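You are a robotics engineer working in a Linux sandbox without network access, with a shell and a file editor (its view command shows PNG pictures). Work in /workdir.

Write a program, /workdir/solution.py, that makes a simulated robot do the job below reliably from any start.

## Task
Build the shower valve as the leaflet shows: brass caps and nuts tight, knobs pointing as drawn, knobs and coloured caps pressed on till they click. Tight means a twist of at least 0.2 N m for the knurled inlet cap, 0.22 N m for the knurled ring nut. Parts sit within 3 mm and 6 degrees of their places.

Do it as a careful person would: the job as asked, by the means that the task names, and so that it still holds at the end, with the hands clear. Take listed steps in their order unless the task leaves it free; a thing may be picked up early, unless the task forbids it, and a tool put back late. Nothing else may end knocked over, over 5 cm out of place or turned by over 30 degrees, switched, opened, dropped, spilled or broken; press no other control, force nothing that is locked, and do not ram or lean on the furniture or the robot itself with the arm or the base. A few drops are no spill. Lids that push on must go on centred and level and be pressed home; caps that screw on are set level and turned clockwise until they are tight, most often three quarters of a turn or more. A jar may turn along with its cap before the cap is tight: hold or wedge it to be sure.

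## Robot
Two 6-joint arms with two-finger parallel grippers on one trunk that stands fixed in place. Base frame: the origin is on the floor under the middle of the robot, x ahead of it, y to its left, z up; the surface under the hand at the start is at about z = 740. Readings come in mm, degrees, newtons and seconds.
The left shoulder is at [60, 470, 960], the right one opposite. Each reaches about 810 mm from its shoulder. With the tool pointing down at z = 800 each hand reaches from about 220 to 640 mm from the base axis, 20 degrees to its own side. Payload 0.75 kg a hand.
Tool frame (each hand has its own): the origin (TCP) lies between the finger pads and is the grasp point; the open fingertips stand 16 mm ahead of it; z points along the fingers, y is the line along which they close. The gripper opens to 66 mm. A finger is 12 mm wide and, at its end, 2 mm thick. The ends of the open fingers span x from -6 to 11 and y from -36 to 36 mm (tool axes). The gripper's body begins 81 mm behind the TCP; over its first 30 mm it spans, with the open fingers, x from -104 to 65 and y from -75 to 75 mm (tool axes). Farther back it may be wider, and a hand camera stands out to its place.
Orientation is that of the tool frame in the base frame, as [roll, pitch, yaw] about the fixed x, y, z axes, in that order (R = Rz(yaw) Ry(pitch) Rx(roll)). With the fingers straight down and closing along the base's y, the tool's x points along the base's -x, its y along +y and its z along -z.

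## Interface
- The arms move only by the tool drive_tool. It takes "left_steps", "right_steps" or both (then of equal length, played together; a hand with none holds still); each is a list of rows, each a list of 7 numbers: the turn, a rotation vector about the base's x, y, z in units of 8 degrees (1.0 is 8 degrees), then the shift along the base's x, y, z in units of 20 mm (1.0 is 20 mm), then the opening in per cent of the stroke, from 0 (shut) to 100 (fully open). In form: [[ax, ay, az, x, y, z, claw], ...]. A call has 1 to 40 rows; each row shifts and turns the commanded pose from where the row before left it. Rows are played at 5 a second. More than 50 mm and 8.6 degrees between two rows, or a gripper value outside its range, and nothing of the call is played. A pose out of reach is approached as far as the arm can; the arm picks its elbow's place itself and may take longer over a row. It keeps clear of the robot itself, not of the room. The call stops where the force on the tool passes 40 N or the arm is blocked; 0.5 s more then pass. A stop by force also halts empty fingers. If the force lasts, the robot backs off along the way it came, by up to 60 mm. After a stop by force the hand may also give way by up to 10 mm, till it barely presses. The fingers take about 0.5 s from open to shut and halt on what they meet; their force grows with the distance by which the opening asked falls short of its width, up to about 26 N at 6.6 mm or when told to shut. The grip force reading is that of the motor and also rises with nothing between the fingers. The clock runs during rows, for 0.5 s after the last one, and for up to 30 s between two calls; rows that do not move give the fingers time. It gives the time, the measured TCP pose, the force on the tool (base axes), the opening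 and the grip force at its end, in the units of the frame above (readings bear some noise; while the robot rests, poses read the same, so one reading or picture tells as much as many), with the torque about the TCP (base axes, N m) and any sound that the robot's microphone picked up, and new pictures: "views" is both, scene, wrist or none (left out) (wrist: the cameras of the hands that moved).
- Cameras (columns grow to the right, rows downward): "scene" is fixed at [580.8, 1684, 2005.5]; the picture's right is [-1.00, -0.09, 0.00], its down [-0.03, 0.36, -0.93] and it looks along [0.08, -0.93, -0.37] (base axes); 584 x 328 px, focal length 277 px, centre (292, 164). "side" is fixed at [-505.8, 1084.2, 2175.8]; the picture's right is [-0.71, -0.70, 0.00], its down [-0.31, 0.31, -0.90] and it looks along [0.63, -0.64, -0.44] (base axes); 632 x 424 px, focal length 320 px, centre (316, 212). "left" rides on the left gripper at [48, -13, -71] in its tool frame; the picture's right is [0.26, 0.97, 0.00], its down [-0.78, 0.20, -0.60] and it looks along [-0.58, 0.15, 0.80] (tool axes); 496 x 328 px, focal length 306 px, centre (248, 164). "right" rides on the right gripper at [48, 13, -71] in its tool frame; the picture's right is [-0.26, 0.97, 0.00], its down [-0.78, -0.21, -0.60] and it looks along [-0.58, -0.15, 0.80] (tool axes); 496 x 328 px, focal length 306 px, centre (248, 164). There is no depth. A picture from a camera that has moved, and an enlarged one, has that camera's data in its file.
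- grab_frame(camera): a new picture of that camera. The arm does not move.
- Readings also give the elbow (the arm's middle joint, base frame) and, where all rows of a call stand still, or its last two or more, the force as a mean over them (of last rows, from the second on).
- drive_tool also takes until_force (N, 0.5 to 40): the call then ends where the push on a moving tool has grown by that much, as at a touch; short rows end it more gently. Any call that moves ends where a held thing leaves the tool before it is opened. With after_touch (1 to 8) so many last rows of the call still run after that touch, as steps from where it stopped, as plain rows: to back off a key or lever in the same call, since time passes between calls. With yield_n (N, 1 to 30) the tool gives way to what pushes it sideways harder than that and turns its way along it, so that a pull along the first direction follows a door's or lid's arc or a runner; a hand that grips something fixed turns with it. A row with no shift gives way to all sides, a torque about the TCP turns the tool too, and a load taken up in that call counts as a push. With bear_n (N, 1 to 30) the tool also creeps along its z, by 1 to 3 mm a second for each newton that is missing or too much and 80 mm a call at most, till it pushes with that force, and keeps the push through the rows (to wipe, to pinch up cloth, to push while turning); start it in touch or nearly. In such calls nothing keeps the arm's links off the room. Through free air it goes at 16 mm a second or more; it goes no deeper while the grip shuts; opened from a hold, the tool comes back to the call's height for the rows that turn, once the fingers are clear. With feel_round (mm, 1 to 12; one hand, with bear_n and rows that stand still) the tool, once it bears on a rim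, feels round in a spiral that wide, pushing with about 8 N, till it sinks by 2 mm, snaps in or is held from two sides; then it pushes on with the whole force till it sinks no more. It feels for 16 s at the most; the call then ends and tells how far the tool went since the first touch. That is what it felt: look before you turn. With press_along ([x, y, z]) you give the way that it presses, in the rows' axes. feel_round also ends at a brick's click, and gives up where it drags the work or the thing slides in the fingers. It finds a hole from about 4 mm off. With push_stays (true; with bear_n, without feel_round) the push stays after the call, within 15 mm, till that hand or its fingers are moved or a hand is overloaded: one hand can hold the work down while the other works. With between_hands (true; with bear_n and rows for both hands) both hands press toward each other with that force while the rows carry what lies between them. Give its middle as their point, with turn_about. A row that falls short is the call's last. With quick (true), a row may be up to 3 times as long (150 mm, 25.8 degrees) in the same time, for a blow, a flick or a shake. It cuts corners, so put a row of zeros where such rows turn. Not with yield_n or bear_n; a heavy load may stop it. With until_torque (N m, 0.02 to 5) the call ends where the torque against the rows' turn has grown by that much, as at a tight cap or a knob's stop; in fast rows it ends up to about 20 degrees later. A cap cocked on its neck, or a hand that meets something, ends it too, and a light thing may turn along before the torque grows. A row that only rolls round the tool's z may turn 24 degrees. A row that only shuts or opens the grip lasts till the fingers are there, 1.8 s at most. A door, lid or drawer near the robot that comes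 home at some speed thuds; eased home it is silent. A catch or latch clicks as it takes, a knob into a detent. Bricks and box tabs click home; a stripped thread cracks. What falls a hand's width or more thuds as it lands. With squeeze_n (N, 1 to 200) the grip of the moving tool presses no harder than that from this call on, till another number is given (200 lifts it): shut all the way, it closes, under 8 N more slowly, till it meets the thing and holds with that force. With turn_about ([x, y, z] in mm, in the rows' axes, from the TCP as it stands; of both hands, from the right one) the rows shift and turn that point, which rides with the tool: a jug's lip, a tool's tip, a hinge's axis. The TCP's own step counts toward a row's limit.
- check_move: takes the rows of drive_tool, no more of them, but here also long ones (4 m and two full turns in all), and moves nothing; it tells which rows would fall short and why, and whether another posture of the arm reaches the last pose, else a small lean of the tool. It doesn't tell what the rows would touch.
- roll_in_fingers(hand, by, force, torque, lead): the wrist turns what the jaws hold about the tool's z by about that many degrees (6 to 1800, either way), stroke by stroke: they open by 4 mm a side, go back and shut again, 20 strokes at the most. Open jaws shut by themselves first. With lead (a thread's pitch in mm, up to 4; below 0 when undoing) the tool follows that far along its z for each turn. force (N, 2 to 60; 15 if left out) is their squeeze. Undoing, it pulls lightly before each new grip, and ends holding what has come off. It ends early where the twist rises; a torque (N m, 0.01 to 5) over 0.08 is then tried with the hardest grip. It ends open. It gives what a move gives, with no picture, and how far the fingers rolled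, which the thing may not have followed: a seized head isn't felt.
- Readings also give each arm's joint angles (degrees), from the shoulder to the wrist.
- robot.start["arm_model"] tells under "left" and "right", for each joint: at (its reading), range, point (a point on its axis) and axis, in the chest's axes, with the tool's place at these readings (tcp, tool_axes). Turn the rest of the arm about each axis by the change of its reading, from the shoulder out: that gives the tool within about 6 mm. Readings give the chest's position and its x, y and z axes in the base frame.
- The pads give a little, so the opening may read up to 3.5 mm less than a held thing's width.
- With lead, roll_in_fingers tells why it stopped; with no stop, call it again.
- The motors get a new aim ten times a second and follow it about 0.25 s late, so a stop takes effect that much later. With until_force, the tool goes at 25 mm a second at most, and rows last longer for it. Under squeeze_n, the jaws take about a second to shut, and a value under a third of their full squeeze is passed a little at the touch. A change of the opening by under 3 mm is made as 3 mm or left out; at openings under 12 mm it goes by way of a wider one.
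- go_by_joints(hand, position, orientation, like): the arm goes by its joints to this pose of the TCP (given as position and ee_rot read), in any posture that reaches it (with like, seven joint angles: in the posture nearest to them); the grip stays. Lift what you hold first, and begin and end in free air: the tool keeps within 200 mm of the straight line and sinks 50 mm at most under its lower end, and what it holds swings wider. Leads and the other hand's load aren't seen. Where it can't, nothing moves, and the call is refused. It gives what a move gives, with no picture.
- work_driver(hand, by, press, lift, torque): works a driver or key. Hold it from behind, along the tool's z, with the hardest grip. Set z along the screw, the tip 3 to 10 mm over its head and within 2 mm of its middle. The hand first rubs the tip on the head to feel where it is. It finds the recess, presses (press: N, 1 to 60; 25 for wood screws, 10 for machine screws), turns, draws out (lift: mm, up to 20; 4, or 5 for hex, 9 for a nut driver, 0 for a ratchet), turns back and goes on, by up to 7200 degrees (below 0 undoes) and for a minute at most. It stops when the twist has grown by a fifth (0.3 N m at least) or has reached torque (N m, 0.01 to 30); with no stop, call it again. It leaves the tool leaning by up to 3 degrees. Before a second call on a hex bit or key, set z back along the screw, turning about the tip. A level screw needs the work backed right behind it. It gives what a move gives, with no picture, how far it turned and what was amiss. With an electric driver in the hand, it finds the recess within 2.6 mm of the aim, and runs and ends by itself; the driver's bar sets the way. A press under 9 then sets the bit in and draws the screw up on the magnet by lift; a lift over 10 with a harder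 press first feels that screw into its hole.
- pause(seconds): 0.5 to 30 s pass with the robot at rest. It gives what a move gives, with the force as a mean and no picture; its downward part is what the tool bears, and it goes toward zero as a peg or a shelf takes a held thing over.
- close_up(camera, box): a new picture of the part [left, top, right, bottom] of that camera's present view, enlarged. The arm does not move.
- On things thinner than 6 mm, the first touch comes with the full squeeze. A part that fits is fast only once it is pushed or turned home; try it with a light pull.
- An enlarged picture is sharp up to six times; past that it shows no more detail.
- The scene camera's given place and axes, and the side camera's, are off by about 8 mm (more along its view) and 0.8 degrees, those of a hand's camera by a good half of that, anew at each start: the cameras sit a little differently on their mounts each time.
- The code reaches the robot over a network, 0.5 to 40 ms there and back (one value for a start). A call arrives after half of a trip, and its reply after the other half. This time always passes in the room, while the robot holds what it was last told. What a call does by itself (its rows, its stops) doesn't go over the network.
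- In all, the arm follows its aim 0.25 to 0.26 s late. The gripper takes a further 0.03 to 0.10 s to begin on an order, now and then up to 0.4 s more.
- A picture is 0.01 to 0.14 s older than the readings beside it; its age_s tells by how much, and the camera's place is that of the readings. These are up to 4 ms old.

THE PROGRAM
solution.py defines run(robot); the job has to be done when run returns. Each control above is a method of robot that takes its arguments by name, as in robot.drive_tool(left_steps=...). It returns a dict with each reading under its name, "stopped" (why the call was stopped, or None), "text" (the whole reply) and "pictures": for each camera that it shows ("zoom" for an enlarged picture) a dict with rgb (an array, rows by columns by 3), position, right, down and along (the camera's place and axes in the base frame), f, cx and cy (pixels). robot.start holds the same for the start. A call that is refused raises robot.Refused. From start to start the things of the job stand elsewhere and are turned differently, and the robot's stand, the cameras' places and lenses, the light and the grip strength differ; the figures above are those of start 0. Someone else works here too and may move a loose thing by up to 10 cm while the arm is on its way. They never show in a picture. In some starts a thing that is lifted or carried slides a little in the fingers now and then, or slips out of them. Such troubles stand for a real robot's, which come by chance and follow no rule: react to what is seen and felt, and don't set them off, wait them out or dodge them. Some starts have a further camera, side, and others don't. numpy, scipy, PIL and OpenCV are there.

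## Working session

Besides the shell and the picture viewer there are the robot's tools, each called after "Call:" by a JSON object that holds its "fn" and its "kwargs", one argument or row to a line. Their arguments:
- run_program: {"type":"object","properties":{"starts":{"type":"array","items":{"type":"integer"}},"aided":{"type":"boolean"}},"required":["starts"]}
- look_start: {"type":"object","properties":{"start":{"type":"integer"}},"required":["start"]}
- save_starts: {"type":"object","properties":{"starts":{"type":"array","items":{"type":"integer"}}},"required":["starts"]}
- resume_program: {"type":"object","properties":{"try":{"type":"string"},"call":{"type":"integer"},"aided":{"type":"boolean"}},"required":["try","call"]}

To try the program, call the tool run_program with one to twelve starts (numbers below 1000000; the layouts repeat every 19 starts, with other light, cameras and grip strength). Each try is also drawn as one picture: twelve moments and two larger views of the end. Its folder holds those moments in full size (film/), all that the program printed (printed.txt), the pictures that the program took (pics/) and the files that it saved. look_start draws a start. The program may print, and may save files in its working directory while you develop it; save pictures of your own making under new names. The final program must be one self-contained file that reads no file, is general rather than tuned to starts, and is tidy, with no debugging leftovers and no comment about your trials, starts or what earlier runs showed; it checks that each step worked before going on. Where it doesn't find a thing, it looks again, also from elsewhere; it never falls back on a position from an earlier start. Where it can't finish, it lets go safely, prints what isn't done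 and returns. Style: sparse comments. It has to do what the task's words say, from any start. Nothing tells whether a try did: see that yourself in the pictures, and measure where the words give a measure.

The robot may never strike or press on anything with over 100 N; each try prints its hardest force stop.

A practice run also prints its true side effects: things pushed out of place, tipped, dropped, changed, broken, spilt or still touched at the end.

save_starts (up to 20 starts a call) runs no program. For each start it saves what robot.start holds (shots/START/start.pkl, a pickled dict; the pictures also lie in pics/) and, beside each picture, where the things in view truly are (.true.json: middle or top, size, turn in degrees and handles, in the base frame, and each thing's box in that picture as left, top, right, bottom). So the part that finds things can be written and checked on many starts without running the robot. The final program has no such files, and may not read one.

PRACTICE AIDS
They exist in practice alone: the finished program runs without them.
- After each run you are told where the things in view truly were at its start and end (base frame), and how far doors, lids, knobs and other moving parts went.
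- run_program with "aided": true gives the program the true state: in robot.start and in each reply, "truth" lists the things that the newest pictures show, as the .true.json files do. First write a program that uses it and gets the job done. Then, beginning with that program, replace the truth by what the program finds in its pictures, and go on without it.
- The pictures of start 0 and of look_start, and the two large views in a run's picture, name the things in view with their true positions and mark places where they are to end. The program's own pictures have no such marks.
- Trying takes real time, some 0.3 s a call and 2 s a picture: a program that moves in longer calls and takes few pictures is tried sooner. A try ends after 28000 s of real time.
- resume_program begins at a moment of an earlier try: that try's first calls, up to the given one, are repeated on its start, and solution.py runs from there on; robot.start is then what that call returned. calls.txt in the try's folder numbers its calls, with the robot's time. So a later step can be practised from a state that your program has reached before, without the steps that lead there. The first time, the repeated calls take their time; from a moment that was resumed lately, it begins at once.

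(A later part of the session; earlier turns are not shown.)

```bash
cd /workdir/dev/src; cat f_calib.py g_bench.py h_plan.py
```

```text
# ------------------------------------------------------------- calibration


class Mark:
    """A flat-standing thing of known shape (the body or a board) that the arms are calibrated on."""

    def __init__(self, shape, T, doubt=(40, 40, 8 * DEG)):
        self.shape, self.doubt = shape, np.array(doubt)
        self.first = np.array([T[0, 3], T[1, 3], heading(T[:, 0])])
        self.T = T


class Calibration:
    """Finds joint offsets, camera mounts, shoulder places and the marks' places together."""

    DOUBT = np.r_[[2.5 * DEG] * 6, [0.3 * DEG] * 3, [5.0] * 3, [0.5 * DEG] * 3, [3.0] * 3, [0.25 * DEG] * 3]

    def __init__(self, arms):
        self.arms, self.marks, self.sightings = arms, [], []
        self.doubt = np.tile(self.DOUBT, 2)
        self.x = np.zeros(len(self.doubt))
        self.cover = np.eye(len(self.x))

    def add(self, mark):
        self.marks.append(mark)
        self.doubt, self.x = np.r_[self.doubt, mark.doubt], np.r_[self.x, 0, 0, 0]
        self.cover = np.pad(self.cover, (0, 3)) + np.diag(np.r_[np.zeros(len(self.cover)), 1, 1, 1])
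        self.use(self.x)
        return mark

    def use(self, x):
        x = x * self.doubt
        for arm, v in zip(self.arms, x[:42].reshape(2, 21)):
            arm.offset, arm.droop = v[:6], np.array([0, v[6], v[7], 0, v[8], 0])
            arm.mount = nudge(arm.given_mount, v[9:15])
            arm.shoulder = nudge(arm.given_shoulder, v[15:])
        for mark, v in zip(self.marks, x[42:].reshape(-1, 3)):
            v = mark.first + v
            mark.T = pose((v[0], v[1], TABLE), axis_turn(2, v[2]))

    @staticmethod
    def seen(arm, q, mark):
        """Where a mark should be in the camera's frame; without a mark, the fingers."""
        return inv(arm.mount) if mark is None else inv(arm.tool(q) @ arm.mount) @ mark.T

    def slopes(self, arm, q, mark, camera):
        """The mark's pose as a camera would have it, and how that varies with the unknowns."""
        T = camera @ self.seen(arm, q, mark)
        first = 21 * self.arms.index(arm)
        which = list(range(first, first + 21))
        if mark is not None:
            which += [42 + 3 * self.marks.index(mark) + k for k in range(3)]
        J = np.zeros((6, len(self.x)))
        for k in which:
            self.use(self.x + 1e-3 * (np.arange(len(self.x)) == k))
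            J[:, k] = 1e3 * gap(camera @ self.seen(arm, q, mark), T)
        self.use(self.x)
        return T, J

    def solve(self):
        for _ in range(5):
            H, g = np.eye(len(self.x)), -self.x
            for arm, q, mark, camera, T, info, J in self.sightings:
                r = gap(T, camera @ self.seen(arm, q, mark))
                J = np.pad(J, ((0, 0), (0, len(g) - J.shape[1])))
                weighed = J.T @ info / (1 + r @ info @ r / 16)
                H, g = H + weighed @ J, g + weighed @ r
            self.cover = np.linalg.inv(H)
            self.x = self.x + self.cover @ g
            self.use(self.x)

    def measure(self, view, mark, shape, slack=0.4, others=()):
        """Fits a mark in a view and learns from it; tells whether it was there."""
        camera = view.pose()
        guess, J = self.slopes(view.arm, view.q, mark, camera)
        cover = J @ self.cover @ J.T + variances(slack, slack / 3)
        T, doubt = guess, np.sqrt(np.trace(cover[:3, :3]))
        if doubt > 3:
            blurs = np.geomspace(min(doubt, 10), 1.0, 15)
            T, _ = max((hunt(shape, [view], guess, k * cover, blurs, others, 240) for k in (0.6, 1.5)),
                       key=lambda found: found[1])
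        T, info, met = align(shape, [view], T, (2.5, 2, 1.5, 1, 1, 0.7), T, 6 * cover, others)
        self.note(view, mark, met, gap(T, guess), doubt)
        r = gap(T, guess)
        if met < 0.25 or r @ np.linalg.solve(cover, r) > 45:
            return False
        info = np.linalg.solve(np.eye(6) + info @ variances(0.25, 0.09), info)
        self.sightings.append((view.arm, view.q, mark, camera, T, (info + info.T) / 2, J))
        self.solve()
        return True

    def measure_fingers(self, views):
        """The fingers stay dark while all else changes; their outline places the camera."""
        last = views[-1]
        rgb = np.uint8(np.percentile([view.rgb for view in views], 70, axis=0))
        view = View({"rgb": rgb, "f": last.f, "cx": last.centre[0], "cy": last.centre[1]}, last.arm)
        view.cache["lab"] = np.dstack([np.clip(view.lab()[..., 0], 20, 45)] * 3)
        view.cache["clear"] = np.pad(np.ones(SIZE[::-1] - 4, np.uint8), 2)
        parts = ((0.08, 1), (0.15, 0.75), (0.08, 1)) * 2
        lines = [(a + s * (b - a), a + t * (b - a))
                 for (a, b), (s, t) in zip(finger_edges(last.width).reshape(6, 2, 3), parts)]
        shape = Shape([(0, 0, 0, 0.5, 0, 1, CHROME)], lines=lines, spacing=0.8)
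        return self.measure(view, None, shape)

    def learn(self, views, mark, slacks):
        """Fits views to a mark in ever finer rounds; tells how many of them showed it."""
        for slack in slacks:
            for view in views:
                self.sightings = [s for s in self.sightings if s[1] is not view.q or s[2] is not mark]
                self.measure(view, mark, mark.shape, slack)
        return sum(s[1] is view.q and s[2] is mark for s in self.sightings for view in views)

    def note(self, *a):
        pass

# --------------------------------------------------------------- the bench

MIDDLE = (260, 640, -240, 240)


class Bench:
    """What is known of the bench: the body, the boards and the loose parts."""

    def __init__(self, robot):
        self.robot = robot
        self.arms = [Arm(robot, "left"), Arm(robot, "right")]
        self.calibration = Calibration(self.arms)
        self.body, self.boards, self.parts = None, [], []
        self.busy, self.fitted = None, []

    def use(self, arm):
        """Clears the other arm out of the way."""
        other = self.arms[arm is self.arms[0]]
        if self.busy is not arm and (self.busy is other or abs(other.tool()[1, 3]) < 380):
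            other.park()
        self.busy = arm
        return arm

    def watch(self, arm):
        """Has the idle arm's camera look at the body from the side while this arm works on it."""
        other, centre = self.arms[arm is self.arms[0]], apply(self.body.T, 60 * Z)
        for turn in (0, 15, -15, 30, -30, 45, -45):
            a = other.outward(centre) + other.side * turn * DEG
            way = np.array([np.cos(a), np.sin(a), 0])
            R = rot(a * Z) @ rot(-25 * DEG * Y) @ DOWN
            T = pose(centre - (300 + INLET * abs(way @ self.body.T[:3, 0])) * way + 150 * Z - R @ other.mount[:3, 3], R)
            if other.margin(T) > 3 * DEG:
                break
        if norm(gap(T, other.tool())[:3]) > 40:
            other.claw = 100.0
            other.travel(T, self.overhead() + 15)
        self.busy = arm
        return other

    def things(self, without=None, boards=True):
        """The shapes and poses of all that stands on the table."""
        things = [self.body] + self.boards * boards + self.parts
        return [(thing.shape, thing.T) for thing in things if thing is not without]

    def front(self):
        """Where the boards begin: the table ends a little before, the leaflet stands behind them."""
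        return np.mean([board.T[0, 3] for board in self.boards]) - 135

    def move(self, arm, T, load=None, without=None):
        """Travels to a pose, just high enough for the hand and its load to pass over all things."""
        points = np.vstack([finger_points(arm.width), finger_points(arm.claw * STROKE / 100), HOUSING])
        if load is not None:
            points = np.vstack([points, apply(load[1], load[0].points[::5])])
        self.use(arm)
        for floor in np.arange(BOARD + 45, 1000, 12):
            if clearance(points, arm.route(T, floor)[6:36], self.things(without)).min() > 20:
                break
        arm.travel(T, floor)

    def follow_body(self, arm, doubt):
        """Finds the body again near where it should be."""
        for turn, pitch in ((0, 0), (50, 10), (-50, 10)):
            view = self.look(arm, apply(self.body.T, 40 * Z), 260, turn, pitch, floor=self.overhead())
            cover = variances((doubt, doubt, 1), (0.2, 0.2, doubt / 2))
            T, met = locate(self.body.shape, [view], self.body.T, cover, reach=max(doubt, 2.5))
            T, met = locate(self.body.shape, [view], T, variances((2, 2, 1), (0.2, 0.2, 1)))
            note("follow", gap(T, self.body.T) * K6, met)
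            if met > 0.3:
                return self.place_body(T)
            doubt *= 2
        self.place_body(self.find_body(arm, self.body.shape)[0])

    def place_body(self, T):
        self.body.T = raised(flat(T), TABLE - T[2, 3])

    def overhead(self):
        """A height for the TCP that is clear of all things."""
        return max(TABLE + self.body.shape.high[2] + 50, 880)

    def look(self, arm, point, distance, turn=0, pitch=0, roll=0, span=None, floor=890):
        point = np.array(point, float)
        self.use(arm).travel(arm.viewpoint(point, distance, arm.side * turn, pitch, roll, floor))
        return arm.picture(point if span else None, span)

    def find_body(self, arm, shape):
        """Searches the middle of the bench for the body, then makes sure which end is which."""
        for x, y, pitch in ((430, 40, -10), (400, -120, -10), (450, 190, -10), (330, 0, -25)):
            view = self.look(arm, (x, arm.side * y, TABLE), 400, 0, pitch)
            poses, scores = sweep(shape, [view], MIDDLE, 10, np.arange(0, 360, 8) * DEG, TABLE, 8)
            rough = poses[scores.argmax()]
            view = self.look(arm, apply(rough, 30 * Z), 270, 0, 5)
            cover, blurs = variances((15, 15, 8), (2.5, 2.5, 5)), np.geomspace(10, 1, 15)
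            fits = [hunt(shape, [view], rough @ spun(a), cover, blurs, n=300)[0] for a in (0, np.pi)]
            fits += [T @ spun(np.pi) for T in fits]
            fits = [align(shape, [view], T, (2, 1.5, 1), T, cover) for T in fits]
            T, _, met = max(fits, key=lambda f: merit([Sight(shape, view, f[0], 1500)], f[0][None], 1.5)[0])
            if met > 0.3:
                return T, view
        raise Trouble("the valve body was not found")

    def calibrate(self, arm):
        """Views of the body and of the arm's own board show how the arm really stands."""
        views = []
        if self.body is None:
            T, view = self.find_body(arm, BODY_SHAPE)
            self.body = self.calibration.add(Mark(BODY_SHAPE, T))
            views.append(view)
        for turn, pitch, roll, distance in ((-40, -15, 10, 230), (-80, 0, 0, 250), (10, -15, -10, 220),
                                            (50, 10, 10, 250), (90, 0, 0, 240)):
            views.append(self.look(arm, apply(self.body.T, 30 * Z), distance, turn, pitch, roll))
        whole = self.look(arm, (420, arm.side * 320, TABLE), 430, 20, -15)
        fingers = self.calibration.measure_fingers(views + [whole])
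        if not fingers or self.calibration.learn(views, self.body, (5, 2, 0.5)) < 3:
            raise Trouble(f"the {arm.hand} arm could not be calibrated")
        box = (300, 580, *sorted((arm.side * 130, arm.side * 520)))
        poses, scores = sweep(MAT_SHAPE, [whole], box, 7, np.arange(-12, 13, 2) * DEG, TABLE, 7, 200)
        board = self.calibration.add(Mark(MAT_SHAPE, poses[scores.argmax()], (8, 8, 2 * DEG)))
        self.boards.append(board)
        survey = self.survey(arm)
        self.calibration.learn([whole] + survey, board, (2, 0.7, 0.5))
        self.calibration.learn(views, self.body, (0.5,))
        return survey

    def survey(self, arm):
        centre = self.boards[self.arms.index(arm)].T[:3, 3]
        return [self.look(arm, centre + (dx, arm.side * dy, 10), 290, turn, pitch) for dx, dy, turn, pitch in (
            (0, 0, 35, -15), (-130, 0, 50, -25), (-130, -140, 30, -10), (0, -150, 0, -20), (130, -140, -25, 0),
            (140, 0, 15, -10), (130, 140, -15, 0), (0, 150, -40, -10), (-130, 140, -30, -20))]

    def floor(self, place):
        """The height of what a part would rest on at a place."""
        P = np.r_[place[:2], TABLE]
        return BOARD if any((abs(apply(inv(board.T), P)[:2]) < (135, 125)).all() for board in self.boards) else TABLE

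    def detect(self, views, box, kinds):
        """Finds parts of these kinds in a box, the plainest first."""
        places, maps = material_maps(views, box, self.body)
        body, guesses = [(self.body.shape, self.body.T)], []
        for kind in dict.fromkeys(kinds):
            if kind is PLATE:
                fits = [recognise_plate(best_views(views, T[:3, 3], 70, 4), T) for T in outlines(kind, views, box)]
            else:
                spots = outlines(kind, views, box)[:, :2, 3] if kind is SLEEVE else blobs(kind, places, maps)
                sights = [(best_views(views, np.r_[spot, BOARD + 15], kind.shape.radius, 4), spot) for spot in spots]
                fits = [recognise(kind, seen, spot, self.floor(spot), RESTING, body, 2) for seen, spot in sights if seen]
            guesses += [(score, Part(kind, T)) for T, score in fits if score > 0]
        found, wanted = [], list(kinds)
        self.guesses = guesses
        for score, part in sorted(guesses, key=lambda g: -g[0]):
            part.score = score
            if part.kind in wanted and all(overlap(part, other) < 4.5 for other in found + [self.body]):
                wanted.remove(part.kind)
                found.append(part)
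        return found

    def region(self, arm):
        """The box round an arm's board in which its parts may lie."""
        x, y = self.boards[self.arms.index(arm)].T[:2, 3]
        return (x - 190, x + 200, *sorted((y - arm.side * 250, y + arm.side * 220)))

# ---------------------------------------------------------------- planning

PAD = 3.0
PLUMB_REACH, LEAN_REACH = 572, 640
SPINS = np.arange(0, 360, 15) * DEG
FOOTPRINT = np.vstack([stroke(a, b, 12)[:, :3] for a, b in frame(125, 45, 4)] + [(28, 54, 12), (48, 54, 12)])


def opening(kind):
    return min(kind.width + 14, STROKE)


def holds(kind, leans):
    """Tool poses in a part's frame that lean by these degrees, and what speaks against each."""
    found = []
    for lean in leans:
        R = rot(lean * DEG * Y) @ DOWN
        if lean == 0:
            found.append((pose((kind.tips + TIP) * Z - R @ (0 if kind.torque else PAD, 0, 0), R), 0))
            continue
        for depth, cost in ((6, 0), (3.5, 0.7), (2, 2)):
            grip = min(kind.tips + (6 if abs(lean) > 30 else depth), kind.height - 3)
            found.append((pose(grip * Z - R @ (PAD, 0, TIP - depth), R), cost))
    return found


def strain(distances, most=PLUMB_REACH):
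    """What speaks against working this far from the shoulder."""
    return (np.maximum(distances - 470, 0) / 55) ** 2 + np.maximum(distances - most, 0)


class Planner:
    """Chooses grasps and places on a bench."""

    def __init__(self, bench):
        self.bench = bench

    def costs(self, arm, poses, width, things, rise=30):
        """What speaks against each tool pose; infinite where it is out of reach or touches."""
        poses = np.array(poses)
        slant = np.arccos(np.clip(-poses[:, 2, 2], -1, 1))
        behind = poses[:, 0, 3] - 150 * poses[:, 0, 2] > self.bench.front() + 330
        costs = np.where((slant < 58 * DEG) & ~behind, (slant / (30 * DEG)) ** 2, np.inf)
        for points, least, ample in ((HOUSING, 3, 12), (finger_points(width), 0.8, 5)):
            i = np.flatnonzero(costs < np.inf)
            room = clearance(points, poses[i], things)
            costs[i] += np.where(room < least, np.inf, 2 * (np.maximum(ample - room, 0) / (ample - least)) ** 2)
        for i in np.flatnonzero(costs < np.inf):
            T = poses[i]
            margin = min(arm.margin(U) for U in (T, raised(T, rise), T @ pose(-25 * Z))) / DEG
            q = arm.joints(T)
            costs[i] += np.inf if margin < 2.5 else max(0, 12 - margin) ** 2 / 40 + 0.2 * (q[3] ** 2 + q[5] ** 2)
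        return costs

    def picks(self, arm, part, leans):
        """The possible grasps of a part, best first: cost, hold and spin about the part's axis."""
        kind = part.kind
        spins = (0, np.pi) if kind is PLATE else SPINS
        if part.tilt() > 10 * DEG and kind is not PLATE:
            spins = spins + heading(part.T[2, :3])
        options = [(G, cost, a) for G, cost in holds(kind, leans) for a in spins]
        local = np.array([spun(a) @ G for G, _, a in options])
        costs = self.costs(arm, part.T @ local, opening(kind), self.bench.things(part))
        costs += [cost for _, cost, _ in options]
        for width in (opening(kind), kind.width + 3):
            i = np.flatnonzero(costs < np.inf)
            own = clearance(finger_points(width), raised(local[i], 2 * TABLE), [(kind.shape, pose(2 * TABLE * Z))])
            costs[i[own < 0.7]] = np.inf
        if kind in (TEMPERATURE, LEVER):
            costs += [3 * np.cos(a) ** 2 if abs(np.cos(a)) < 0.8 else np.inf for _, _, a in options]
        return sorted(((cost, G, a) for cost, (G, _, a) in zip(costs, options) if cost < np.inf), key=lambda p: p[0])

    def direct(self, arm, part, home):
        """The best grasp that takes a part straight to its place: cost, grasp and the part's goal."""
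        kind, best, things = part.kind, (np.inf, None, None), self.bench.things(part)
        known = {}
        for cost, G, a in self.picks(arm, part, range(-25, 26, 5)):
            if cost > best[0]:
                break
            spins = [a] if kind.keyed else SPINS
            key = id(G), spins[0]
            if key not in known:
                poses = [raised(home, kind.start - kind.seat) @ spun(b) @ G for b in spins]
                known[key] = self.costs(arm, poses, min(kind.width + 8, STROKE), things, 70)
            k = known[key].argmin()
            cost += known[key][k] + (angle(G[:3, 2], -Z) / (15 * DEG)) ** 2
            best = min(best, (cost, spun(a) @ G, home @ spun(spins[k] - a)), key=lambda b: b[0])
        return best

    def spots(self, arm, part):
        """A few free places on the arm's board, with what speaks against each."""
        board = self.bench.boards[self.bench.arms.index(arm)]
        places = grid((-108, 108, -98, 98), 14)
        places = apply(board.T, np.c_[places, np.full(len(places), 8)])
        others = np.vstack([apply(T, shape.points[::9]) for shape, T in self.bench.things(part, False)])
        room = norm(places[:, None, :2] - others[:, :2], axis=2).min(1) - part.shape.radius
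        costs = np.where(room > 10, 60 / (np.maximum(room, 0) + 5), np.inf) + strain(arm.distance(places))
        costs += norm(places - part.middle(), axis=1) / 250 + strain(800 - arm.distance(places))
        chosen = []
        for i in np.argsort(costs):
            if costs[i] < np.inf and len(chosen) < 7 and all(norm(places[i] - p) > 45 for p, _ in chosen):
                chosen.append((places[i], costs[i]))
        return chosen

    def set_down(self, arm, part, G, lying, spots):
        """The best way to put a part down from a hold: cost and the tool's pose."""
        kind, things = part.kind, self.bench.things(part)
        lean = np.arctan2(-G[0, 2], -G[2, 2])
        stable = min(15 * DEG, 0.45 * np.arctan2(kind.plain.points[kind.plain.points[:, 2] < 1, 0].max(initial=9),
                                                 kind.height / 2))
        tilts = [-np.copysign(np.pi / 2, lean)] if lying else {-np.clip(lean, -t, t) for t in (0, stable / 2, stable)}
        options = []
        for tilt in tilts:
            for place, cost in spots:
                for yaw in SPINS[::2] + arm.outward(place):
                    R = rot(yaw * Z) @ rot(tilt * Y)
                    T = pose(place - R @ kind.shape.middle, R)
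                    T = raised(T, BOARD - lowest(kind.plain if kind is not PLATE else kind.shape, T))
                    options.append((cost + (0 if lying else 2 * (tilt / stable) ** 2), T))
        if not options:
            return np.inf, None
        placed = np.array([T for _, T in options])
        costs = self.costs(arm, placed @ G, opening(kind), things) + [cost for cost, _ in options]
        if lying:
            up = -np.sign(tilts[0])
            nexts = [holds(kind, [up * 50])[1][0], holds(kind, [up * 40])[1][0] @ pose((2 * PAD, 0, 0)) @ spun(np.pi)]
            nexts += [holds(kind, [up * 40])[1][0], holds(kind, [up * 50])[1][0] @ pose((2 * PAD, 0, 0)) @ spun(np.pi)]
            costs += np.minimum(np.min([self.costs(arm, placed @ N, opening(kind), things) for N in nexts], axis=0), 30)
        return costs.min(), placed[costs.argmin()] @ G

    def restand(self, arm, part):
        """A grasp and a place to set the part down: upright if that can be done, else lying."""
        spots = self.spots(arm, part)
        picks = self.picks(arm, part, range(-140, 141, 5) if part.tilt() > 10 * DEG else range(-45, 46, 5))
        for lying in (False, True):
            known, best = {}, (np.inf, None, None)
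            for cost, G, a in picks:
                lean = angle(G[:3, 2], -Z) / DEG
                if cost + 2 < best[0] and len(known) < 14 and (40 < lean < 140 if lying else lean < 70):
                    if id(G) not in known:
                        known[id(G)] = self.set_down(arm, part, G, lying, spots)
                    best = min(best, (cost + known[id(G)][0], spun(a) @ G, known[id(G)][1]), key=lambda b: b[0])
            if best[0] < np.inf:
                note("restand", lying, best[0], angle(best[1][:3, 2], -Z) / DEG, best[2][:3, 3])
                return best[1:]
        raise Trouble(f"no way was found to grasp the {part.kind.name}")

    def effort(self, poses, step, turning):
        """For body poses, what speaks against putting a step's part on, or against turning it."""
        arms, P = self.bench.arms, poses[:, :3, 3] + step[1] * poses[:, :3, 0]
        if turning:
            return strain(np.min([arm.distance(P) for arm in arms], axis=0))
        return strain(arms[step in TRIM_STEPS].distance(P), LEAN_REACH)

    def outlook(self, poses, step, turning):
        """The effort of the work at hand, and with less weight that of the work to come."""
        costs = self.effort(poses, step, turning)
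        for later in STEPS[STEPS.index(step):]:
            weight = 0.3 if (later in TRIM_STEPS) == (step in TRIM_STEPS) else 0.05
            for turning in (False, True)[:2 if later[0].torque else 1]:
                costs += weight * np.minimum(self.effort(poses, later, turning), 16)
        return costs

    def shift(self, step, turning):
        """The best way to slide the body into reach: arm, grasp and the body's new pose; or None."""
        bench, here = self.bench, self.bench.body.T
        d = np.array([(x, y, 0, 0, 0, a * DEG) for x, y in grid((-240, 72, -240, 240), 12) for a in range(-96, 97, 6)])
        poses = nudged(here, d, here[:3, 3])
        costs = self.outlook(poses, step, turning) + norm(d[:, :2], axis=1) / 100 + (d[:, 5] / (45 * DEG)) ** 2
        ahead = poses[:, 0, 3] - bench.front()
        ends, sides = np.abs(poses[:, 0, 0]), np.abs(poses[:, 0, 1])
        fine = (ahead > 125 * ends + 45 * sides - 55) & (ahead > INLET * ends - 15) & (ahead > 25)
        order = np.argsort(costs)
        order = order[(fine & (costs < self.outlook(here[None], step, turning) - 2))[order]]
        things = bench.things(bench.body)
        lifted = [(shape, raised(T, 30)) for shape, T in things]
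        start = clearance(FOOTPRINT + 30 * Z, here[None], lifted)[0]
        for t in (1, 0.5, 0.83, 0.67, 0.33, 0.17):
            if len(order):
                room = clearance(FOOTPRINT + 30 * Z, nudged(here, t * d[order], here[:3, 3]), lifted)
                order = order[room > min(start - 2 + 20 * t, 12)]
        grips = []
        for arm in bench.arms:
            options = [(pose((x, 0, 21) - R @ (PAD, 0, TIP - 5), R), (x / 20) ** 2)
                       for x in (0, -12, 12, -25, -40, 60, -60) for a in (0, np.pi) for lean in range(-40, 41, 5)
                       for R in [rot(a * Z) @ rot(lean * DEG * Y) @ DOWN]]
            found = self.costs(arm, [here @ G for G, _ in options], STROKE, bench.things()) + [c for _, c in options]
            grips += [(cost, arm, G) for cost, (G, _) in zip(found, options) if cost < np.inf]
        best = (np.inf, None)
        for cost, arm, G in sorted(grips, key=lambda g: g[0])[:24]:
            wrists = poses[order] @ G @ (0, 0, -HAND, 1)
            for i in order[arm.distance(wrists) < PLUMB_REACH + 10][:200]:
                if cost + costs[i] >= best[0]:
                    break
                way = nudged(here, np.outer((1, 0.67, 0.33, 0), d[i]), here[:3, 3]) @ G
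                if np.ptp([arm.joints(T)[5] for T in way]) < 2.5 and min(map(arm.margin, way)) > 3 * DEG:
                    if self.costs(arm, way, STROKE, things).max() < np.inf:
                        best = (cost + costs[i], (arm, G, poses[i]))
        return best[1]
```

```bash
cd /workdir/dev; cat src/i_job.py; cat exp.py hooks.py t_det.py load.py lg; cat ../solution.py
```

```text
# ----------------------------------------------------------------- the job

PITCH = 1.5


def between_pads(held, kind):
    """Shut pads centre a part and lay its axis in their plane."""
    axis = held[:3, 2]
    point = apply(held, (kind.tips + 3) * Z)
    R = swing(axis, axis * (1, 0, 1)) @ held[:3, :3]
    if kind is PLATE:
        R = swing(R[:, 1], np.sign(R[1, 1]) * Y) @ R
    return pose(point * (1, 0, 1) - R[:, 2] * (kind.tips + 3), R)


class Job:
    def __init__(self, robot):
        self.bench = Bench(robot)
        self.planner = Planner(self.bench)

    def slide_body(self, step, turning=False):
        """Slides the body over the table till the arm that works next reaches it with ease."""
        bench, body = self.bench, self.bench.body
        for _ in range(4):
            effort = self.planner.outlook(body.T[None], step, turning)[0]
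            plan = self.planner.shift(step, turning) if effort > 7 else None
            note("effort", effort, plan and (plan[0].hand, plan[1][:3, 3], angle(plan[1][:3, 2], -Z) / DEG, gap(plan[2], body.T) * K6))
            if plan is None:
                break
            arm, grasp, goal = plan
            arm.claw = 100.0
            bench.move(arm, raised(body.T @ grasp, 30))
            arm.line(raised(body.T @ grasp, 22))
            arm.settle(raised(body.T @ grasp, 22), 1.5, 2)
            arm.line(body.T @ grasp, 6)
            if abs(arm.grip(0) - 51) < 5:
                held = inv(arm.tool()) @ body.T
                arm.line(goal @ inv(held), 9, touching=True)
                note("slid", arm.force, arm.torque, arm.width, gap(arm.tool() @ held, goal) * K6)
                arm.relax()
                bench.place_body(arm.tool() @ held)
            note("block", arm.width)
            arm.grip(STROKE)
            arm.line(raised(arm.tool(), 45), 10)
            bench.follow_body(arm, 6)

    def pick(self, arm, part, grasp):
        """Takes a part; gives its pose in the tool frame."""
        bench, kind = self.bench, part.kind
        depth = TIP - apply(inv(grasp), part.shape.points)[:, 2].min()
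        before = part.T @ grasp @ pose(-(depth + 12) * Z)
        arm.claw = 100 * opening(kind) / STROKE
        bench.move(arm, before)
        view = arm.picture(part.middle(), 2 * part.shape.radius + 25)
        cover = variances((1.5, 1.5, 0.5), (1, 1, 2 if kind.keyed else 0.01))
        T, met = locate(part.shape, [view], part.T, cover, bench.things(part, False))
        note("pre", kind.name, gap(T, part.T) * K6, met)
        show(view, [(part.shape, T)])
        if met < 0.15:
            raise Trouble(f"the {kind.name} is no longer where it was")
        part.T = T
        arm.line(raised(T @ grasp, 0.5) @ pose(-5 * Z), 8)
        arm.settle(raised(T @ grasp, 0.5) @ pose(-5 * Z), 1.2, 2)
        arm.line(T @ grasp, 4)
        arm.settle(T @ grasp, 0.8, 3)
        width = arm.grip(0)
        held = inv(arm.tool()) @ T
        note("grip", width, gap(held, inv(grasp)) * K6)
        if not -5 < width - kind.width < 2.5:
            arm.grip(opening(kind))
            arm.line(before)
            raise Trouble(f"the grip on the {kind.name} failed")
        arm.line(raised(arm.tool(), 20), 8)
        return between_pads(held, kind)

    def let_go(self, arm, kind):
        arm.relax()
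        arm.grip(min(kind.width + 9, STROKE))
        arm.line(arm.tool() @ pose(-(kind.height - kind.tips + 10) * Z), 8)

    def restand(self, arm, part):
        """Sets a part down where and how it can be grasped better."""
        grasp, T = self.planner.restand(arm, part)
        held = self.pick(arm, part, grasp)
        goal = T @ inv(grasp)
        T = raised(goal, BOARD - lowest(part.shape, goal)) @ inv(held)
        self.bench.move(arm, raised(T, 10), (part.shape, held), part)
        arm.line(raised(T, 3), 4)
        arm.line(raised(T, -1), 3, touching=True)
        part.T = arm.tool() @ held
        note("set down", arm.force, gap(arm.tool(), T) * K6)
        self.let_go(arm, part.kind)

    def views(self, arm, point, span, others):
        """Enlarged views from the hand and from the side, both tied to the body as the hand sees it."""
        bench, body = self.bench, self.bench.body
        views = [a.picture(point, span) for a in (arm, bench.watch(arm))]
        others = others + [(hand_shape(arm.width), arm.tool())]
        seen, met = locate(body.shape, views[:1], body.T, variances((1.5, 1.5, 0.4), (0.15, 0.15, 0.5)), others)
        side, met2 = locate(body.shape, views[1:], seen, variances(1.5, 0.2), others)
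        note("body", gap(seen, body.T) * K6, met, gap(side, seen)[:3], met2)
        views[1].fix = seen @ inv(side)
        bench.place_body(seen)
        return views, seen

    def sight(self, arm, kind, held, place):
        """Measures the held part and the body; gives the part in the tool frame, and the body."""
        body, T = self.bench.body, arm.tool() @ held
        middle = (apply(T, kind.shape.middle) + apply(body.T, place[:3, 3] + (kind.entry - kind.seat) * Z)) / 2
        span = 2 * kind.shape.radius + 45 + max(T[2, 3] - TABLE - kind.entry - 10, 0)
        views, seen = self.views(arm, middle, span, [(kind.shape, T)])
        tool = arm.tool()
        hand = (hand_shape(arm.width), tool)
        axes = np.kron(np.eye(2), tool[:3, :3])
        cover = axes @ variances((1.5, 0.5, 2), (0.7, 4, 1.5 if kind.keyed else 0.01)) @ axes.T
        T, met = locate(kind.shape, views, tool @ held, cover, [hand])
        note("held", gap(inv(tool) @ T, held) * K6, met)
        for view in views:
            show(view, [(body.shape, seen), (kind.shape, T)], [hand])
        return inv(tool) @ T, seen

    def wiggle(self, arm, T, down, side):
        """Bears down with a sideways force that goes round, so that a part slides off a chamfer."""
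        turns = np.arange(12) * np.pi / 3
        forces = [side * np.array([np.cos(a), np.sin(a), 0]) - down * Z for a in turns] + [-down * Z]
        arm.drive([arm.joints(T)] * len(forces), touching=True, sliding=False, loads=[arm.bend(f) for f in forces])

    def put_on(self, arm, part, held, place):
        """Brings a held part to its place on the body and lowers it in as far as it goes."""
        bench, kind = self.bench, part.kind
        seen, points = bench.body.T, bench.body.shape.points
        under = norm(points[:, :2] - place[:2, 3], axis=1) < norm(kind.shape.points[:, :2], axis=1).max() + 3
        hover = max(points[under, 2].max(), kind.entry) + 8

        def tool(z):
            return seen @ raised(place, z - kind.seat) @ inv(held)

        def foot():
            F = inv(seen) @ arm.tool() @ held
            log.append(f"{(F[:3, 3] - place[:3, 3] * (1, 1, 0)).round(1)}F{arm.force[2]:.0f}/{norm(arm.force[:2]):.0f}")
            return F[2, 3]

        bench.watch(arm)
        bench.move(arm, tool(hover + 4), (kind.shape, held), part)
        arm.line(tool(hover))
        for attempt in range(10):
            log = []
            if attempt:
                arm.line(tool(kind.entry + 8), 6, touching=True)
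            if attempt % 2 == 0:
                held, seen = self.sight(arm, kind, held, place)
            if foot() > kind.entry + 12:
                arm.line(tool(hover - 3))
                arm.line(tool(kind.entry + 8), 8)
            for z in (4.5, 1.5):
                arm.line(tool(kind.entry + z))
                foot()
            arm.line(tool(kind.entry - 3.5), 4, touching=True)
            if foot() > kind.entry - 2.8:
                log.append("W")
                self.wiggle(arm, tool(kind.entry - 4), 10, 1.3)
            for force in (2, 2, 4, 7, 10, 13, 13, 13):
                z = foot()
                if z < kind.start + 0.7 or force > 2 and z > kind.entry - 3:
                    break
                log.append(f"p{force}")
                arm.push(tool(max(kind.start - 1.5, z - 10)), force)
            z = foot()
            note(*log, arm.heard)
            if z < kind.entry - 3:
                return seen @ raised(place, z - kind.seat)
        raise Trouble(f"the {kind.name} did not go in")

    def measure(self, arm, kind, T):
        """Where a part sits on the body, in the body's frame; None if it is not seen there."""
        bench, body = self.bench, self.bench.body
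        views, seen = self.views(arm, apply(T, kind.shape.middle), 2 * kind.shape.radius + 45, [(kind.shape, T)])
        others = [(body.shape, seen), (hand_shape(arm.width), arm.tool())]
        cover = variances((0.5, 0.5, 3), (1.5, 1.5, 3 if kind.keyed else 0.01))
        U, met = locate(kind.shape, views, T, cover, others, 4)
        for view in views:
            show(view, [others[0], (kind.shape, U)], others[1:])
        F = inv(seen) @ U
        note("MEASURE", kind.name, F[:3, 3], angle(F[:3, 2], Z) / DEG, heading(F[:, 0]) / DEG, met, truth_near(kind, U))
        return F if met > 0.15 else None

    def press(self, arm, kind, F):
        """Presses a part home with the fingertips."""
        body, (face, width) = self.bench.body, kind.press

        def tool(z):
            return arm.touching(apply(body.T, (F[0, 3], 0, z + face)))

        log = []
        arm.travel(tool(F[2, 3] + kind.height - face + 9))
        arm.grip(width)
        arm.line(tool(F[2, 3] + 9), 6)
        for z in (5, 2):
            arm.line(tool(F[2, 3] + z))
        for force in (2, 6, 10, 14, 17):
            z = apply(arm.tool(), TIPS)[2] - TABLE - face
            arm.push(tool(max(kind.seat - 5, z - 6)), force)
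            log.append(f"{force}:{apply(arm.tool(), TIPS)[2] - TABLE - face:.1f}F{arm.force[2]:.0f}{arm.heard}")
            arm.heard = ""
            if arm.reply["stopped"] or arm.force[2] > 30:
                break
        note("press", *log)
        arm.relax()
        arm.line(raised(arm.tool(), 35), 8)
        arm.grip(opening(kind))

    def screw(self, arm, kind, F):
        """Turns a cap or nut down stroke by stroke, and then tight in small steps."""
        turned, log = 0, []
        for _ in range(10):
            z = max(F[2, 3] - PITCH * turned / (2 * np.pi), kind.seat)
            T = arm.plumb(apply(self.bench.body.T, (F[0, 3], 0, z + kind.tips + TIP)), -155 * DEG)
            arm.claw = 100 * (kind.width + 9) / STROKE
            arm.twist(-155 * DEG - arm.q[5], pace=20 * DEG, quick=True)
            if arm.tool()[2, 3] > T[2, 3] + 8:
                arm.line(raised(T, kind.height - kind.tips + 4))
                arm.line(raised(T, 3), 6)
            arm.line(T, 4)
            arm.settle(T, 0.8, 3)
            if abs(arm.grip(0) - kind.width) > 4:
                raise Trouble(f"the {kind.name} is not between the fingers")
            turned += arm.twist(275 * DEG, 4, until_torque=0.12)
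            log.append(f"{turned / DEG:.0f}T{arm.torque:.2f}F{norm(arm.force[:2]):.0f}w{arm.width}")
            tight = False
            for _ in range(9 if arm.reply["stopped"] else 0):
                turned += arm.twist(4 * DEG)
                log.append(f"{arm.torque:.2f}")
                tight = arm.torque > kind.torque + 0.09
                if tight:
                    break
            arm.relax()
            arm.grip(kind.width + 9)
            if tight:
                break
        note("screw", *log, arm.heard)
        arm.line(raised(arm.tool(), kind.height - kind.tips + 10), 8)
        return tight

    def fetch(self, arm, step):
        """Takes a step's part, after setting it down better if need be: the part, its hold and its place."""
        bench, (kind, at) = self.bench, step
        for tries in range(5):
            part = bench.find(arm, kind)
            cost, grasp, goal = self.planner.direct(arm, part, bench.body.T @ pose((at, 0, kind.seat)))
            note("plan", kind.name, part.tilt() / DEG, cost, grasp is not None and angle(grasp[:3, 2], -Z) / DEG)
            if cost < 12 or tries and cost < np.inf:
                return part, self.pick(arm, part, grasp), inv(bench.body.T) @ goal
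            self.restand(arm, part)
        raise Trouble(f"the {kind.name} could not be stood up")

    def build(self, step):
        bench, (kind, at) = self.bench, step
        arm = bench.arms[step in TRIM_STEPS]
        self.slide_body(step)
        part, held, place = self.fetch(arm, step)
        T = self.put_on(arm, part, held, place)
        self.let_go(arm, kind)
        bench.parts.remove(part)
        F = self.measure(arm, kind, T)
        if F is None:
            raise Trouble(f"the {kind.name} is not on the body")
        if kind.torque:
            self.screw(arm, kind, F)
            F = self.measure(arm, kind, bench.body.T @ place)
        elif kind.press:
            self.press(arm, kind, F)
            F = self.measure(arm, kind, bench.body.T @ place)
        return F
exec(open('/workdir/dev/load.py').read());exec(open('/workdir/dev/hooks.py').read())
def truth_parts(b):
    tb=[t for t in TR.values() if 'body' in t['name']][0];off=apply(b.body.T,(0,5,30))-tb['centre'];off[2]=0
    for t in TR.values():
        k=kind_of(t)
        if k:
            R=rot(t['yaw']*DEG*Z);p=Part(k,pose(t['centre']+off-k.shape.middle,R));p.t=t;b.parts.append(p)
def inspect(b,arm,p):
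    vs=[b.look(arm,p.middle(),175,turn,pitch,span=2*p.shape.radius+30,floor=870) for turn,pitch in((-35,0),(45,5))]
    if p.kind is PLATE:T=max((hunt(p.shape,vs,p.T@spun(a),variances((4,4,1),(1,1,2)),np.geomspace(3,.5,12)) for a in(0,np.pi)),key=lambda f:f[1])[0]
    else:T,_=recognise(p.kind.plain,vs,p.middle(),BOARD,[p.t['tilt']])
    if p.t['tilt']==0:T=pose(T[:3,3],swing(T[:3,2],Z)@T[:3,:3])
    if p.kind.keyed and p.kind is not PLATE:T=best_spin(p.shape,vs,T)
    p.T,_,met=align(p.shape,vs,T,(1,.7,.5),T,variances(2,(.3,.3,2 if p.kind.keyed else .01) if p.t['tilt']==0 else 3))
    note('inspect',p.kind.name,p.T[:3,3],heading(p.T[:,0])/DEG,met,p.t['centre'],p.t['yaw'])
def truth_find(b,arm,kind):
    def spot(r):
        ts=[t for t in r.get('truth') or [] if kind_of(t) is kind];B=b.body.T
        return [t for t in ts if not(abs(apply(inv(B),t['centre'])[:2])<(125,30)).all()]
    ps=[p for p in b.parts if p.kind is kind];c=b.boards[b.arms.index(arm)].T[:3,3]
    for place,dist in([(ps[0].middle(),260)] if ps else [])+[(c,430),(b.body.T[:3,3],400)]:
        b.look(arm,place,dist,0,-10);ts=spot(b.robot.last)
        if ts:break
    t=min(ts,key=lambda t:norm(t['centre']-place));p=ps[0] if ps else Part(kind,pose())
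    if not ps:b.parts.append(p)
    p.t=t;R=rot(t['yaw']*DEG*Z);p.T=pose(t['centre']-kind.shape.middle,R);inspect(b,arm,p);return p
Bench.find=truth_find
def begin(robot,path):
    robot=RB[0]=Spy(robot);job=load_state(path,robot);b=job.bench;b.__dict__.setdefault('fitted',[])
    for a in b.arms:a.heard=''
    return robot,job,job.bench
def go(job,steps):
    b=job.bench
    for step in steps:
        for k in range(3):
            try:F=job.build(step);break
            except Trouble as e:
                note('TROUBLE',e);F=None;a=b.busy;a.grip(60);a.line(raised(a.tool(),50))
        if F is not None:
            step[0].seat=F[2,3]
            for K,C in((TEMPERATURE,RED_CAP),(LEVER,BLUE_CAP)):C.entry=K.seat+32;C.start=C.entry-5
            b.fitted.append(step);b.body.shape=body_shape(b.fitted);save_state(f's{STEPS.index(step)}',job)
# dev-only logging
import pickle,time
KEYS=('stopped','text','t','truth','pictures');MOVES=[];D=[];TR={};TAG=['']
class Spy:
    def __init__(s,robot):
        s._r=robot;s.start=robot.start;s.Refused=robot.Refused;s.calls=0;s.t=0;s.note(robot.start)
    def note(s,r):
        s.t=r.get('t',s.t)
        for t in r.get('truth') or []:TR[(t['name'],tuple(t['centre']))]=t
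    def __getattr__(s,n):
        f=getattr(s._r,n)
        def g(**k):
            r=f(**k);s.calls+=1;s.note(r);s.last=r
            for key in r:
                if key=='heard':note('HEARD',r[key])
            if r.get('stopped'):note('STOP',n,r['stopped'][:110])
            if n not in('grab_frame','close_up'):MOVES.append((n,k,{a:b for a,b in r.items() if a not in('pictures','truth','text')}))
            return r
        return g
_pic=Arm.picture
def _picture(self,point=None,span=None):
    q=self.q;v=_pic(self,point,span);dq=norm(gap(self.tool(),self.tool(q))[:3]);v.index=len(D)
    D.append(dict(h=self.hand,q=v.q,w=v.width,pic=dict(rgb=v.rgb,f=v.f,cx=v.centre[0],cy=v.centre[1]),tag=TAG[0],T=v.pose(),t=self.robot.t));return v
Arm.picture=_picture
def dump(robot,bench,**k):
    c=bench.calibration
    pickle.dump(dict(start=robot.start,D=D,moves=MOVES,truth=list(TR.values()),cal=(c.x*c.doubt)[:42],body=bench.body and bench.body.T,boards=[b.T for b in bench.boards],**k),open('log.pkl','wb'))
LOG=open('log.txt','w');RB=[None];NS=[0]
def note(*a):
    print(f'[{RB[0].calls} t{RB[0].t:.0f}]' if RB[0] else '',*[round(x,2) if isinstance(x,float) else x for x in a],file=LOG,flush=True)
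def show(v,items,more=[]):
    img=v.rgb.copy()
    for k,(shape,T) in enumerate(items):
        E=Sight(shape,v,T,1,[o for j,o in enumerate(items) if j!=k]+more).all_edges
        for p in v.project(apply(T,E[:,:3]))-.5:
            if abs(p).max()<3000:cv2.circle(img,tuple(int(x) for x in np.round(p*8)),6,((0,255,255),(255,0,255))[k%2],-1,cv2.LINE_AA,3)
    cv2.imwrite(f'show_{v.index:03d}.jpg',img[...,::-1]);note('show',v.index)
import types
def save_state(name,job):
    rb=job.bench.robot
    class P(pickle.Pickler):
        def persistent_id(s,o):
            if o is rb:return 'robot'
            if isinstance(o,(Kind,Shape)):
                for n,g in globals().items():
                    if g is o:return n
                    if isinstance(g,Kind) and g.shape is o:return n+'.shape'
            if isinstance(o,type) and o.__name__ in globals() and globals()[o.__name__] is o:return o.__name__
    P(open(f'state_{name}.pkl','wb')).dump((job,rb.start,rb.calls,TR));note('STATE',name,'call',rb.calls)
def load_state(path,rb):
    class U(pickle.Unpickler):
        def persistent_load(s,n):return rb if n=='robot' else eval(n)
    job,start,calls,tr=U(open(path,'rb')).load();TR.update(tr)
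    for a in job.bench.arms:a.read(rb.start);a.__dict__.setdefault('load',np.zeros(6))
    rb.start=start;rb.calls=calls
    return job
KINDS=dict(check=CHECK,inlet=INLET_CAP,thermostat=THERMOSTAT,flow=FLOW,nut=NUT,stop=STOP,sleeve=SLEEVE,plate=PLATE,temperature=TEMPERATURE,lever=LEVER)
def kind_of(t):
    if 'size' not in t:return None
    if 'index' in t['name']:return RED_CAP if t['size'][0]>23 else BLUE_CAP
    return next((K for k,K in KINDS.items() if k in t['name']),None)
def brief(r,*names):
    return [(t['name'],t['centre'],t.get('yaw'),t.get('tilt'),t.get('foot_top_z')) for t in r.get('truth') or [] if any(n in t['name'] for n in names)]
def truth_near(kind,U):
    return [(t['centre'],t['yaw'],t['tilt'],t['foot_top_z']) for t in RB[0].last.get('truth') or [] if kind_of(t) is kind and norm(np.subtract(t['centre'],U[:3,3])[:2])<25]
exec(open('/workdir/dev/off.py').read())
def note(*a):pass
exec('KINDS='+open('/workdir/dev/hooks.py').read().split('KINDS=')[1])
def setup(s):
    R,arms,V=loadcal(glob.glob(f'/workdir/runs/01[23]_start{s}/log.pkl')[0]);b=Bench(FakeRobot(R['start']));b.arms=arms
    b.body=Mark(BODY_SHAPE,R['body']);b.boards=[Mark(MAT_SHAPE,T) for T in R['boards']]
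    tb=[t for t in R['truth'] if 'body' in t['name']][0];off=apply(b.body.T,(0,5,30))-tb['centre'];off[2]=0
    return R,b,V,off
if __name__=='__main__':
  for s in map(int,sys.argv[1:]):
    R,b,V,off=setup(s);out=[];t0=time.process_time();res=[]
    for arm,steps in zip(b.arms,(INNER_STEPS,TRIM_STEPS)):
        views=[v for v in V if v.arm is arm and v.f<400];kinds=[k for k,_ in steps]
        found=b.detect(views,b.region(arm),kinds);res+=[(STEPS.index(next(st for st in STEPS if st[0] is p.kind)),p.T,p.score) for p in found]
        T=[t for t in R['truth'] if kind_of(t) in kinds];used=[]
        for t in T:
            k=kind_of(t);ps=[p for p in found if p.kind is k];d=lambda p:norm((apply(p.T,(p.shape.low+p.shape.high)/2*(0,0,1))-off-t['centre']))
            lim=10+(11 if k is LEVER else 0);p=min(ps,key=d) if ps else None
            if p is None or d(p)>lim:
                g=[(round(sc),round(d(q))) for sc,q in b.guesses if q.kind is k and d(q)<25];near=[(q.kind.name,round(q.score)) for q in found if d(q)<25]
                out.append(f"MISS {k.name}{t['centre']}t{t['tilt']} {g} {near}")
            else:
                used.append(p);tt=p.tilt()/DEG
                if abs((min(tt,180-tt) if k is SLEEVE else tt)-t['tilt'])>20:out.append(f"tilt {k.name} {tt:.0f}/{t['tilt']}")
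        out+=[f"FALSE {p.kind.name}{p.middle().round()} {p.score:.0f}" for p in found if p not in used]
    pickle.dump(res,open(f'/tmp/det{s}.pkl','wb'));print(s,f'{time.process_time()-t0:.0f}s',*out,sep='; ',flush=True)
import glob,os
os.environ.setdefault('OPENBLAS_NUM_THREADS','1')
for _f in sorted(glob.glob('/workdir/dev/src/*.py')): exec(compile(open(_f).read(),_f,'exec'))
np.set_printoptions(precision=2,suppress=True,linewidth=200)
K6=np.r_[1,1,1,[1/DEG]*3]
#!/bin/bash
# lg [run glob] [exclude regex of first words] [width]
d=$(ls -d /workdir/runs/${1:-*}* | tail -1); sed 's/  */ /g;s/array//g;s/np.float64//g;s/\[ /[/g;s/ \]/]/g;s/\([0-9]\.[0-9][0-9]\)[0-9]*/\1/g;s/\.0\([],]\)/\1/g;s/^\[\([0-9]*\) t[0-9]*\]/\1/' $d/log.txt | grep -Ev "^[0-9]* (show|KEY|STATE|${2:-zzzz})" | cut -c1-${3:-220}
exec(open('/workdir/dev/exp.py').read())
def run(robot):
    robot,job,b=begin(robot,'/workdir/runs/024_start28/state_s11.pkl');L,R=b.arms
    def pr(k,at,z0,face,w,forces,deep=4):
        to=lambda z:R.touching(apply(b.body.T,(at,0,z+face)));zz=lambda:apply(R.tool(),TIPS)[2]-TABLE-face
        R.travel(to(z0+k.height-face+9));R.grip(w);R.line(to(z0+5));R.line(to(z0+2));s=[]
        for f in forces:
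            R.heard='';R.push(to(z0-deep),f);v=L.picture();t=truth_near(k,b.body.T@pose((at,0,0)));s.append(f'{f}:{zz():.1f}F{R.force[2]:.0f}{R.heard}{t and t[0][3][0]}')
            if R.reply['stopped']:break
        R.heard='';R.relax();s.append('|'+R.heard);R.line(raised(R.tool(),35),8);note('press',*s,R.heard);R.grip(opening(k))
    try:
        for step in TRIM_STEPS[3:5]:
            k,at=step;k.seat=81;k.entry=90;k.start=82.5
            part,held,place=job.fetch(R,step)
            b.watch(R);P=apply(b.body.T,(0,0,175))-(0,70,0);Q=rot(heading(L.tool()[:3,3]-P)*Z)@rot(-75*DEG*Y)@DOWN
            T=pose(P,Q);R.travel(T,950);v=L.picture(apply(R.tool()@held,(0,0,0)),70);show(v,[(k.shape,R.tool()@held)]);show(L.picture(apply(R.tool()@held,(0,0,0)),70),[])
            R.travel(b.body.T@raised(place,40)@inv(held),950)
            T=job.put_on(R,part,held,place);job.let_go(R,k);b.parts.remove(part);F=job.measure(R,k,T)
            pr(k,at,F[2,3],32,24,(0,2,4,6,8,11,14,17,20));F=job.measure(R,k,T);k.seat=F[2,3];b.fitted.append(step);b.body.shape=body_shape(b.fitted)
        for step in TRIM_STEPS[5:]:
            k,at=step;k.entry=113;k.start=108.5;k.seat=105
            part,held,place=job.fetch(R,step)
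            T=job.put_on(R,part,held,place);job.let_go(R,k);b.parts.remove(part);F=job.measure(R,k,T)
            pr(k,at,F[2,3],14,0,(0,2,4,6,8,11,14,17,20),5);F=job.measure(R,k,T);k.seat=F[2,3];b.fitted.append(step);b.body.shape=body_shape(b.fitted)
    finally: dump(robot,b)
```

```bash
cd /workdir/dev; cat off.py sm.py layouts.py; ls ../runs | tr '\n' ' '; ls ../shots | tr '\n' ' '
```

```text
exec(open('/workdir/dev/load.py').read())
import pickle,time,sys
from mont import montage
class FakeRobot:
    def __init__(s,start):s.start=start
def loadrun(path):
    R=pickle.load(open(path,'rb'));rb=FakeRobot(R['start']);arms=[Arm(rb,h) for h in('left','right')];V=[]
    for d in R['D']:
        a=arms[d['h']=='right'];a.q=d['q'];a.width=d['w'];v=View(d['pic'],a);v.tag=d['tag'];V.append(v)
    return R,arms,V
def draw(v,items,k=1,gamma=1):
    img=np.uint8(255*(v.rgb/255)**gamma);img=cv2.resize(img,None,fx=k,fy=k,interpolation=cv2.INTER_CUBIC)
    for shape,T,*c in items:
        E=shape.outline(apply(inv(T),v.pose()[:3,3]))
        for p in v.project(apply(T,E[:,:3]))*k-.5:
            if abs(p).max()<3000:cv2.circle(img,tuple(int(x) for x in np.round(p*8)),5,c[0] if c else (0,255,255),-1,cv2.LINE_AA,3)
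    return img
def loadcal(path):
    R,arms,V=loadrun(path);cal=Calibration(arms);cal.x=R['cal']/cal.doubt;cal.use(cal.x);return R,arms,V
STARTS=(2,3,5,8,10,14,16,17)
def run12(s):return loadcal(f'/workdir/runs/012_start{s}/log.pkl')
# sm.py RUN:call,call RUN:call ... [cols] [scale]
import sys,glob,cv2,re
sys.path.insert(0,'/workdir/dev')
from mont import montage
ims=[];labels=[];rest=[a for a in sys.argv[1:] if ':' not in a]
for a in sys.argv[1:]:
    if ':' in a:
        r,calls=a.split(':');run=sorted(glob.glob(f'/workdir/runs/{r}*'))[0]
        for c,i in re.findall(r'\[(\d+) t\d+\] show (\d+)',open(run+'/log.txt').read()):
            if c in calls.split(',') or not calls:ims.append(cv2.imread(f'{run}/show_{int(i):03d}.jpg')[...,::-1]);labels.append(r[-3:]+':'+c)
montage(ims,int(rest[0]) if rest else 4,scale=float(rest[1]) if len(rest)>1 else 1,labels=labels)
import json,glob,numpy as np,cv2
def truth(s):
    T={}
    for f in sorted(glob.glob(f'/workdir/shots/{s}/pics/*.true.json')):
        for t in json.load(open(f))['things']:T[(t['name'],tuple(t['centre']))]=t
    return list(T.values())
if __name__=='__main__':
    ims=[]
    for s in range(19):
        im=np.full((250,470,3),255,np.uint8);P=lambda x,y:(int(235-y*.37),int(250-(x-120)*.37))
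        for y in(470,-470):cv2.circle(im,P(60,y),int(570*.37),(200,200,255),1)
        for t in sorted(truth(s),key=lambda t:-t['size'][0]):
            c=t['centre'];a=np.radians(t['yaw']);u=np.array([np.cos(a),np.sin(a)])*t['size'][0]/2;v=np.array([-np.sin(a),np.cos(a)])*t['size'][1]/2
            col=(0,150,200) if 'body' in t['name'] else (0,160,0) if 'board' in t['name'] else (0,0,255) if t['tilt']>45 else (255,0,0) if t['tilt']>5 else (0,0,0)
            cv2.polylines(im,[np.array([P(*(c[:2]+i*u+j*v)) for i,j in((1,1),(1,-1),(-1,-1),(-1,1))])],True,col)
        cv2.putText(im,str(s),(5,15),0,.6,(0,0,0));cv2.rectangle(im,(0,0),(469,249),(0,0,0));ims.append(im)
    ims.append(ims[0]*0)
    cv2.imwrite('/tmp/m.png',np.vstack([np.hstack(ims[i:i+4]) for i in range(0,20,4)]))
002_start0 003_start0 004_start0 005_start0 006_start0 007_start0 008_start13 009_start13 010_start13 011_start0 011_start14 011_start8 012_start10 012_start14 012_start16 012_start17 012_start2 012_start3 012_start5 012_start8 013_start0 013_start1 013_start11 013_start12 013_start13 013_start15 013_start18 013_start4 013_start6 013_start7 013_start9 014_start9 015_start9 016_start9 017_start9 018_start9 019_start9 020_start9 021_start9 022_start9 023_start9 024_start28 024_start47 025_start28 0 1 10 11 12 13 14 15 16 17 18 2 3 4 5 6 7 8 9 
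```

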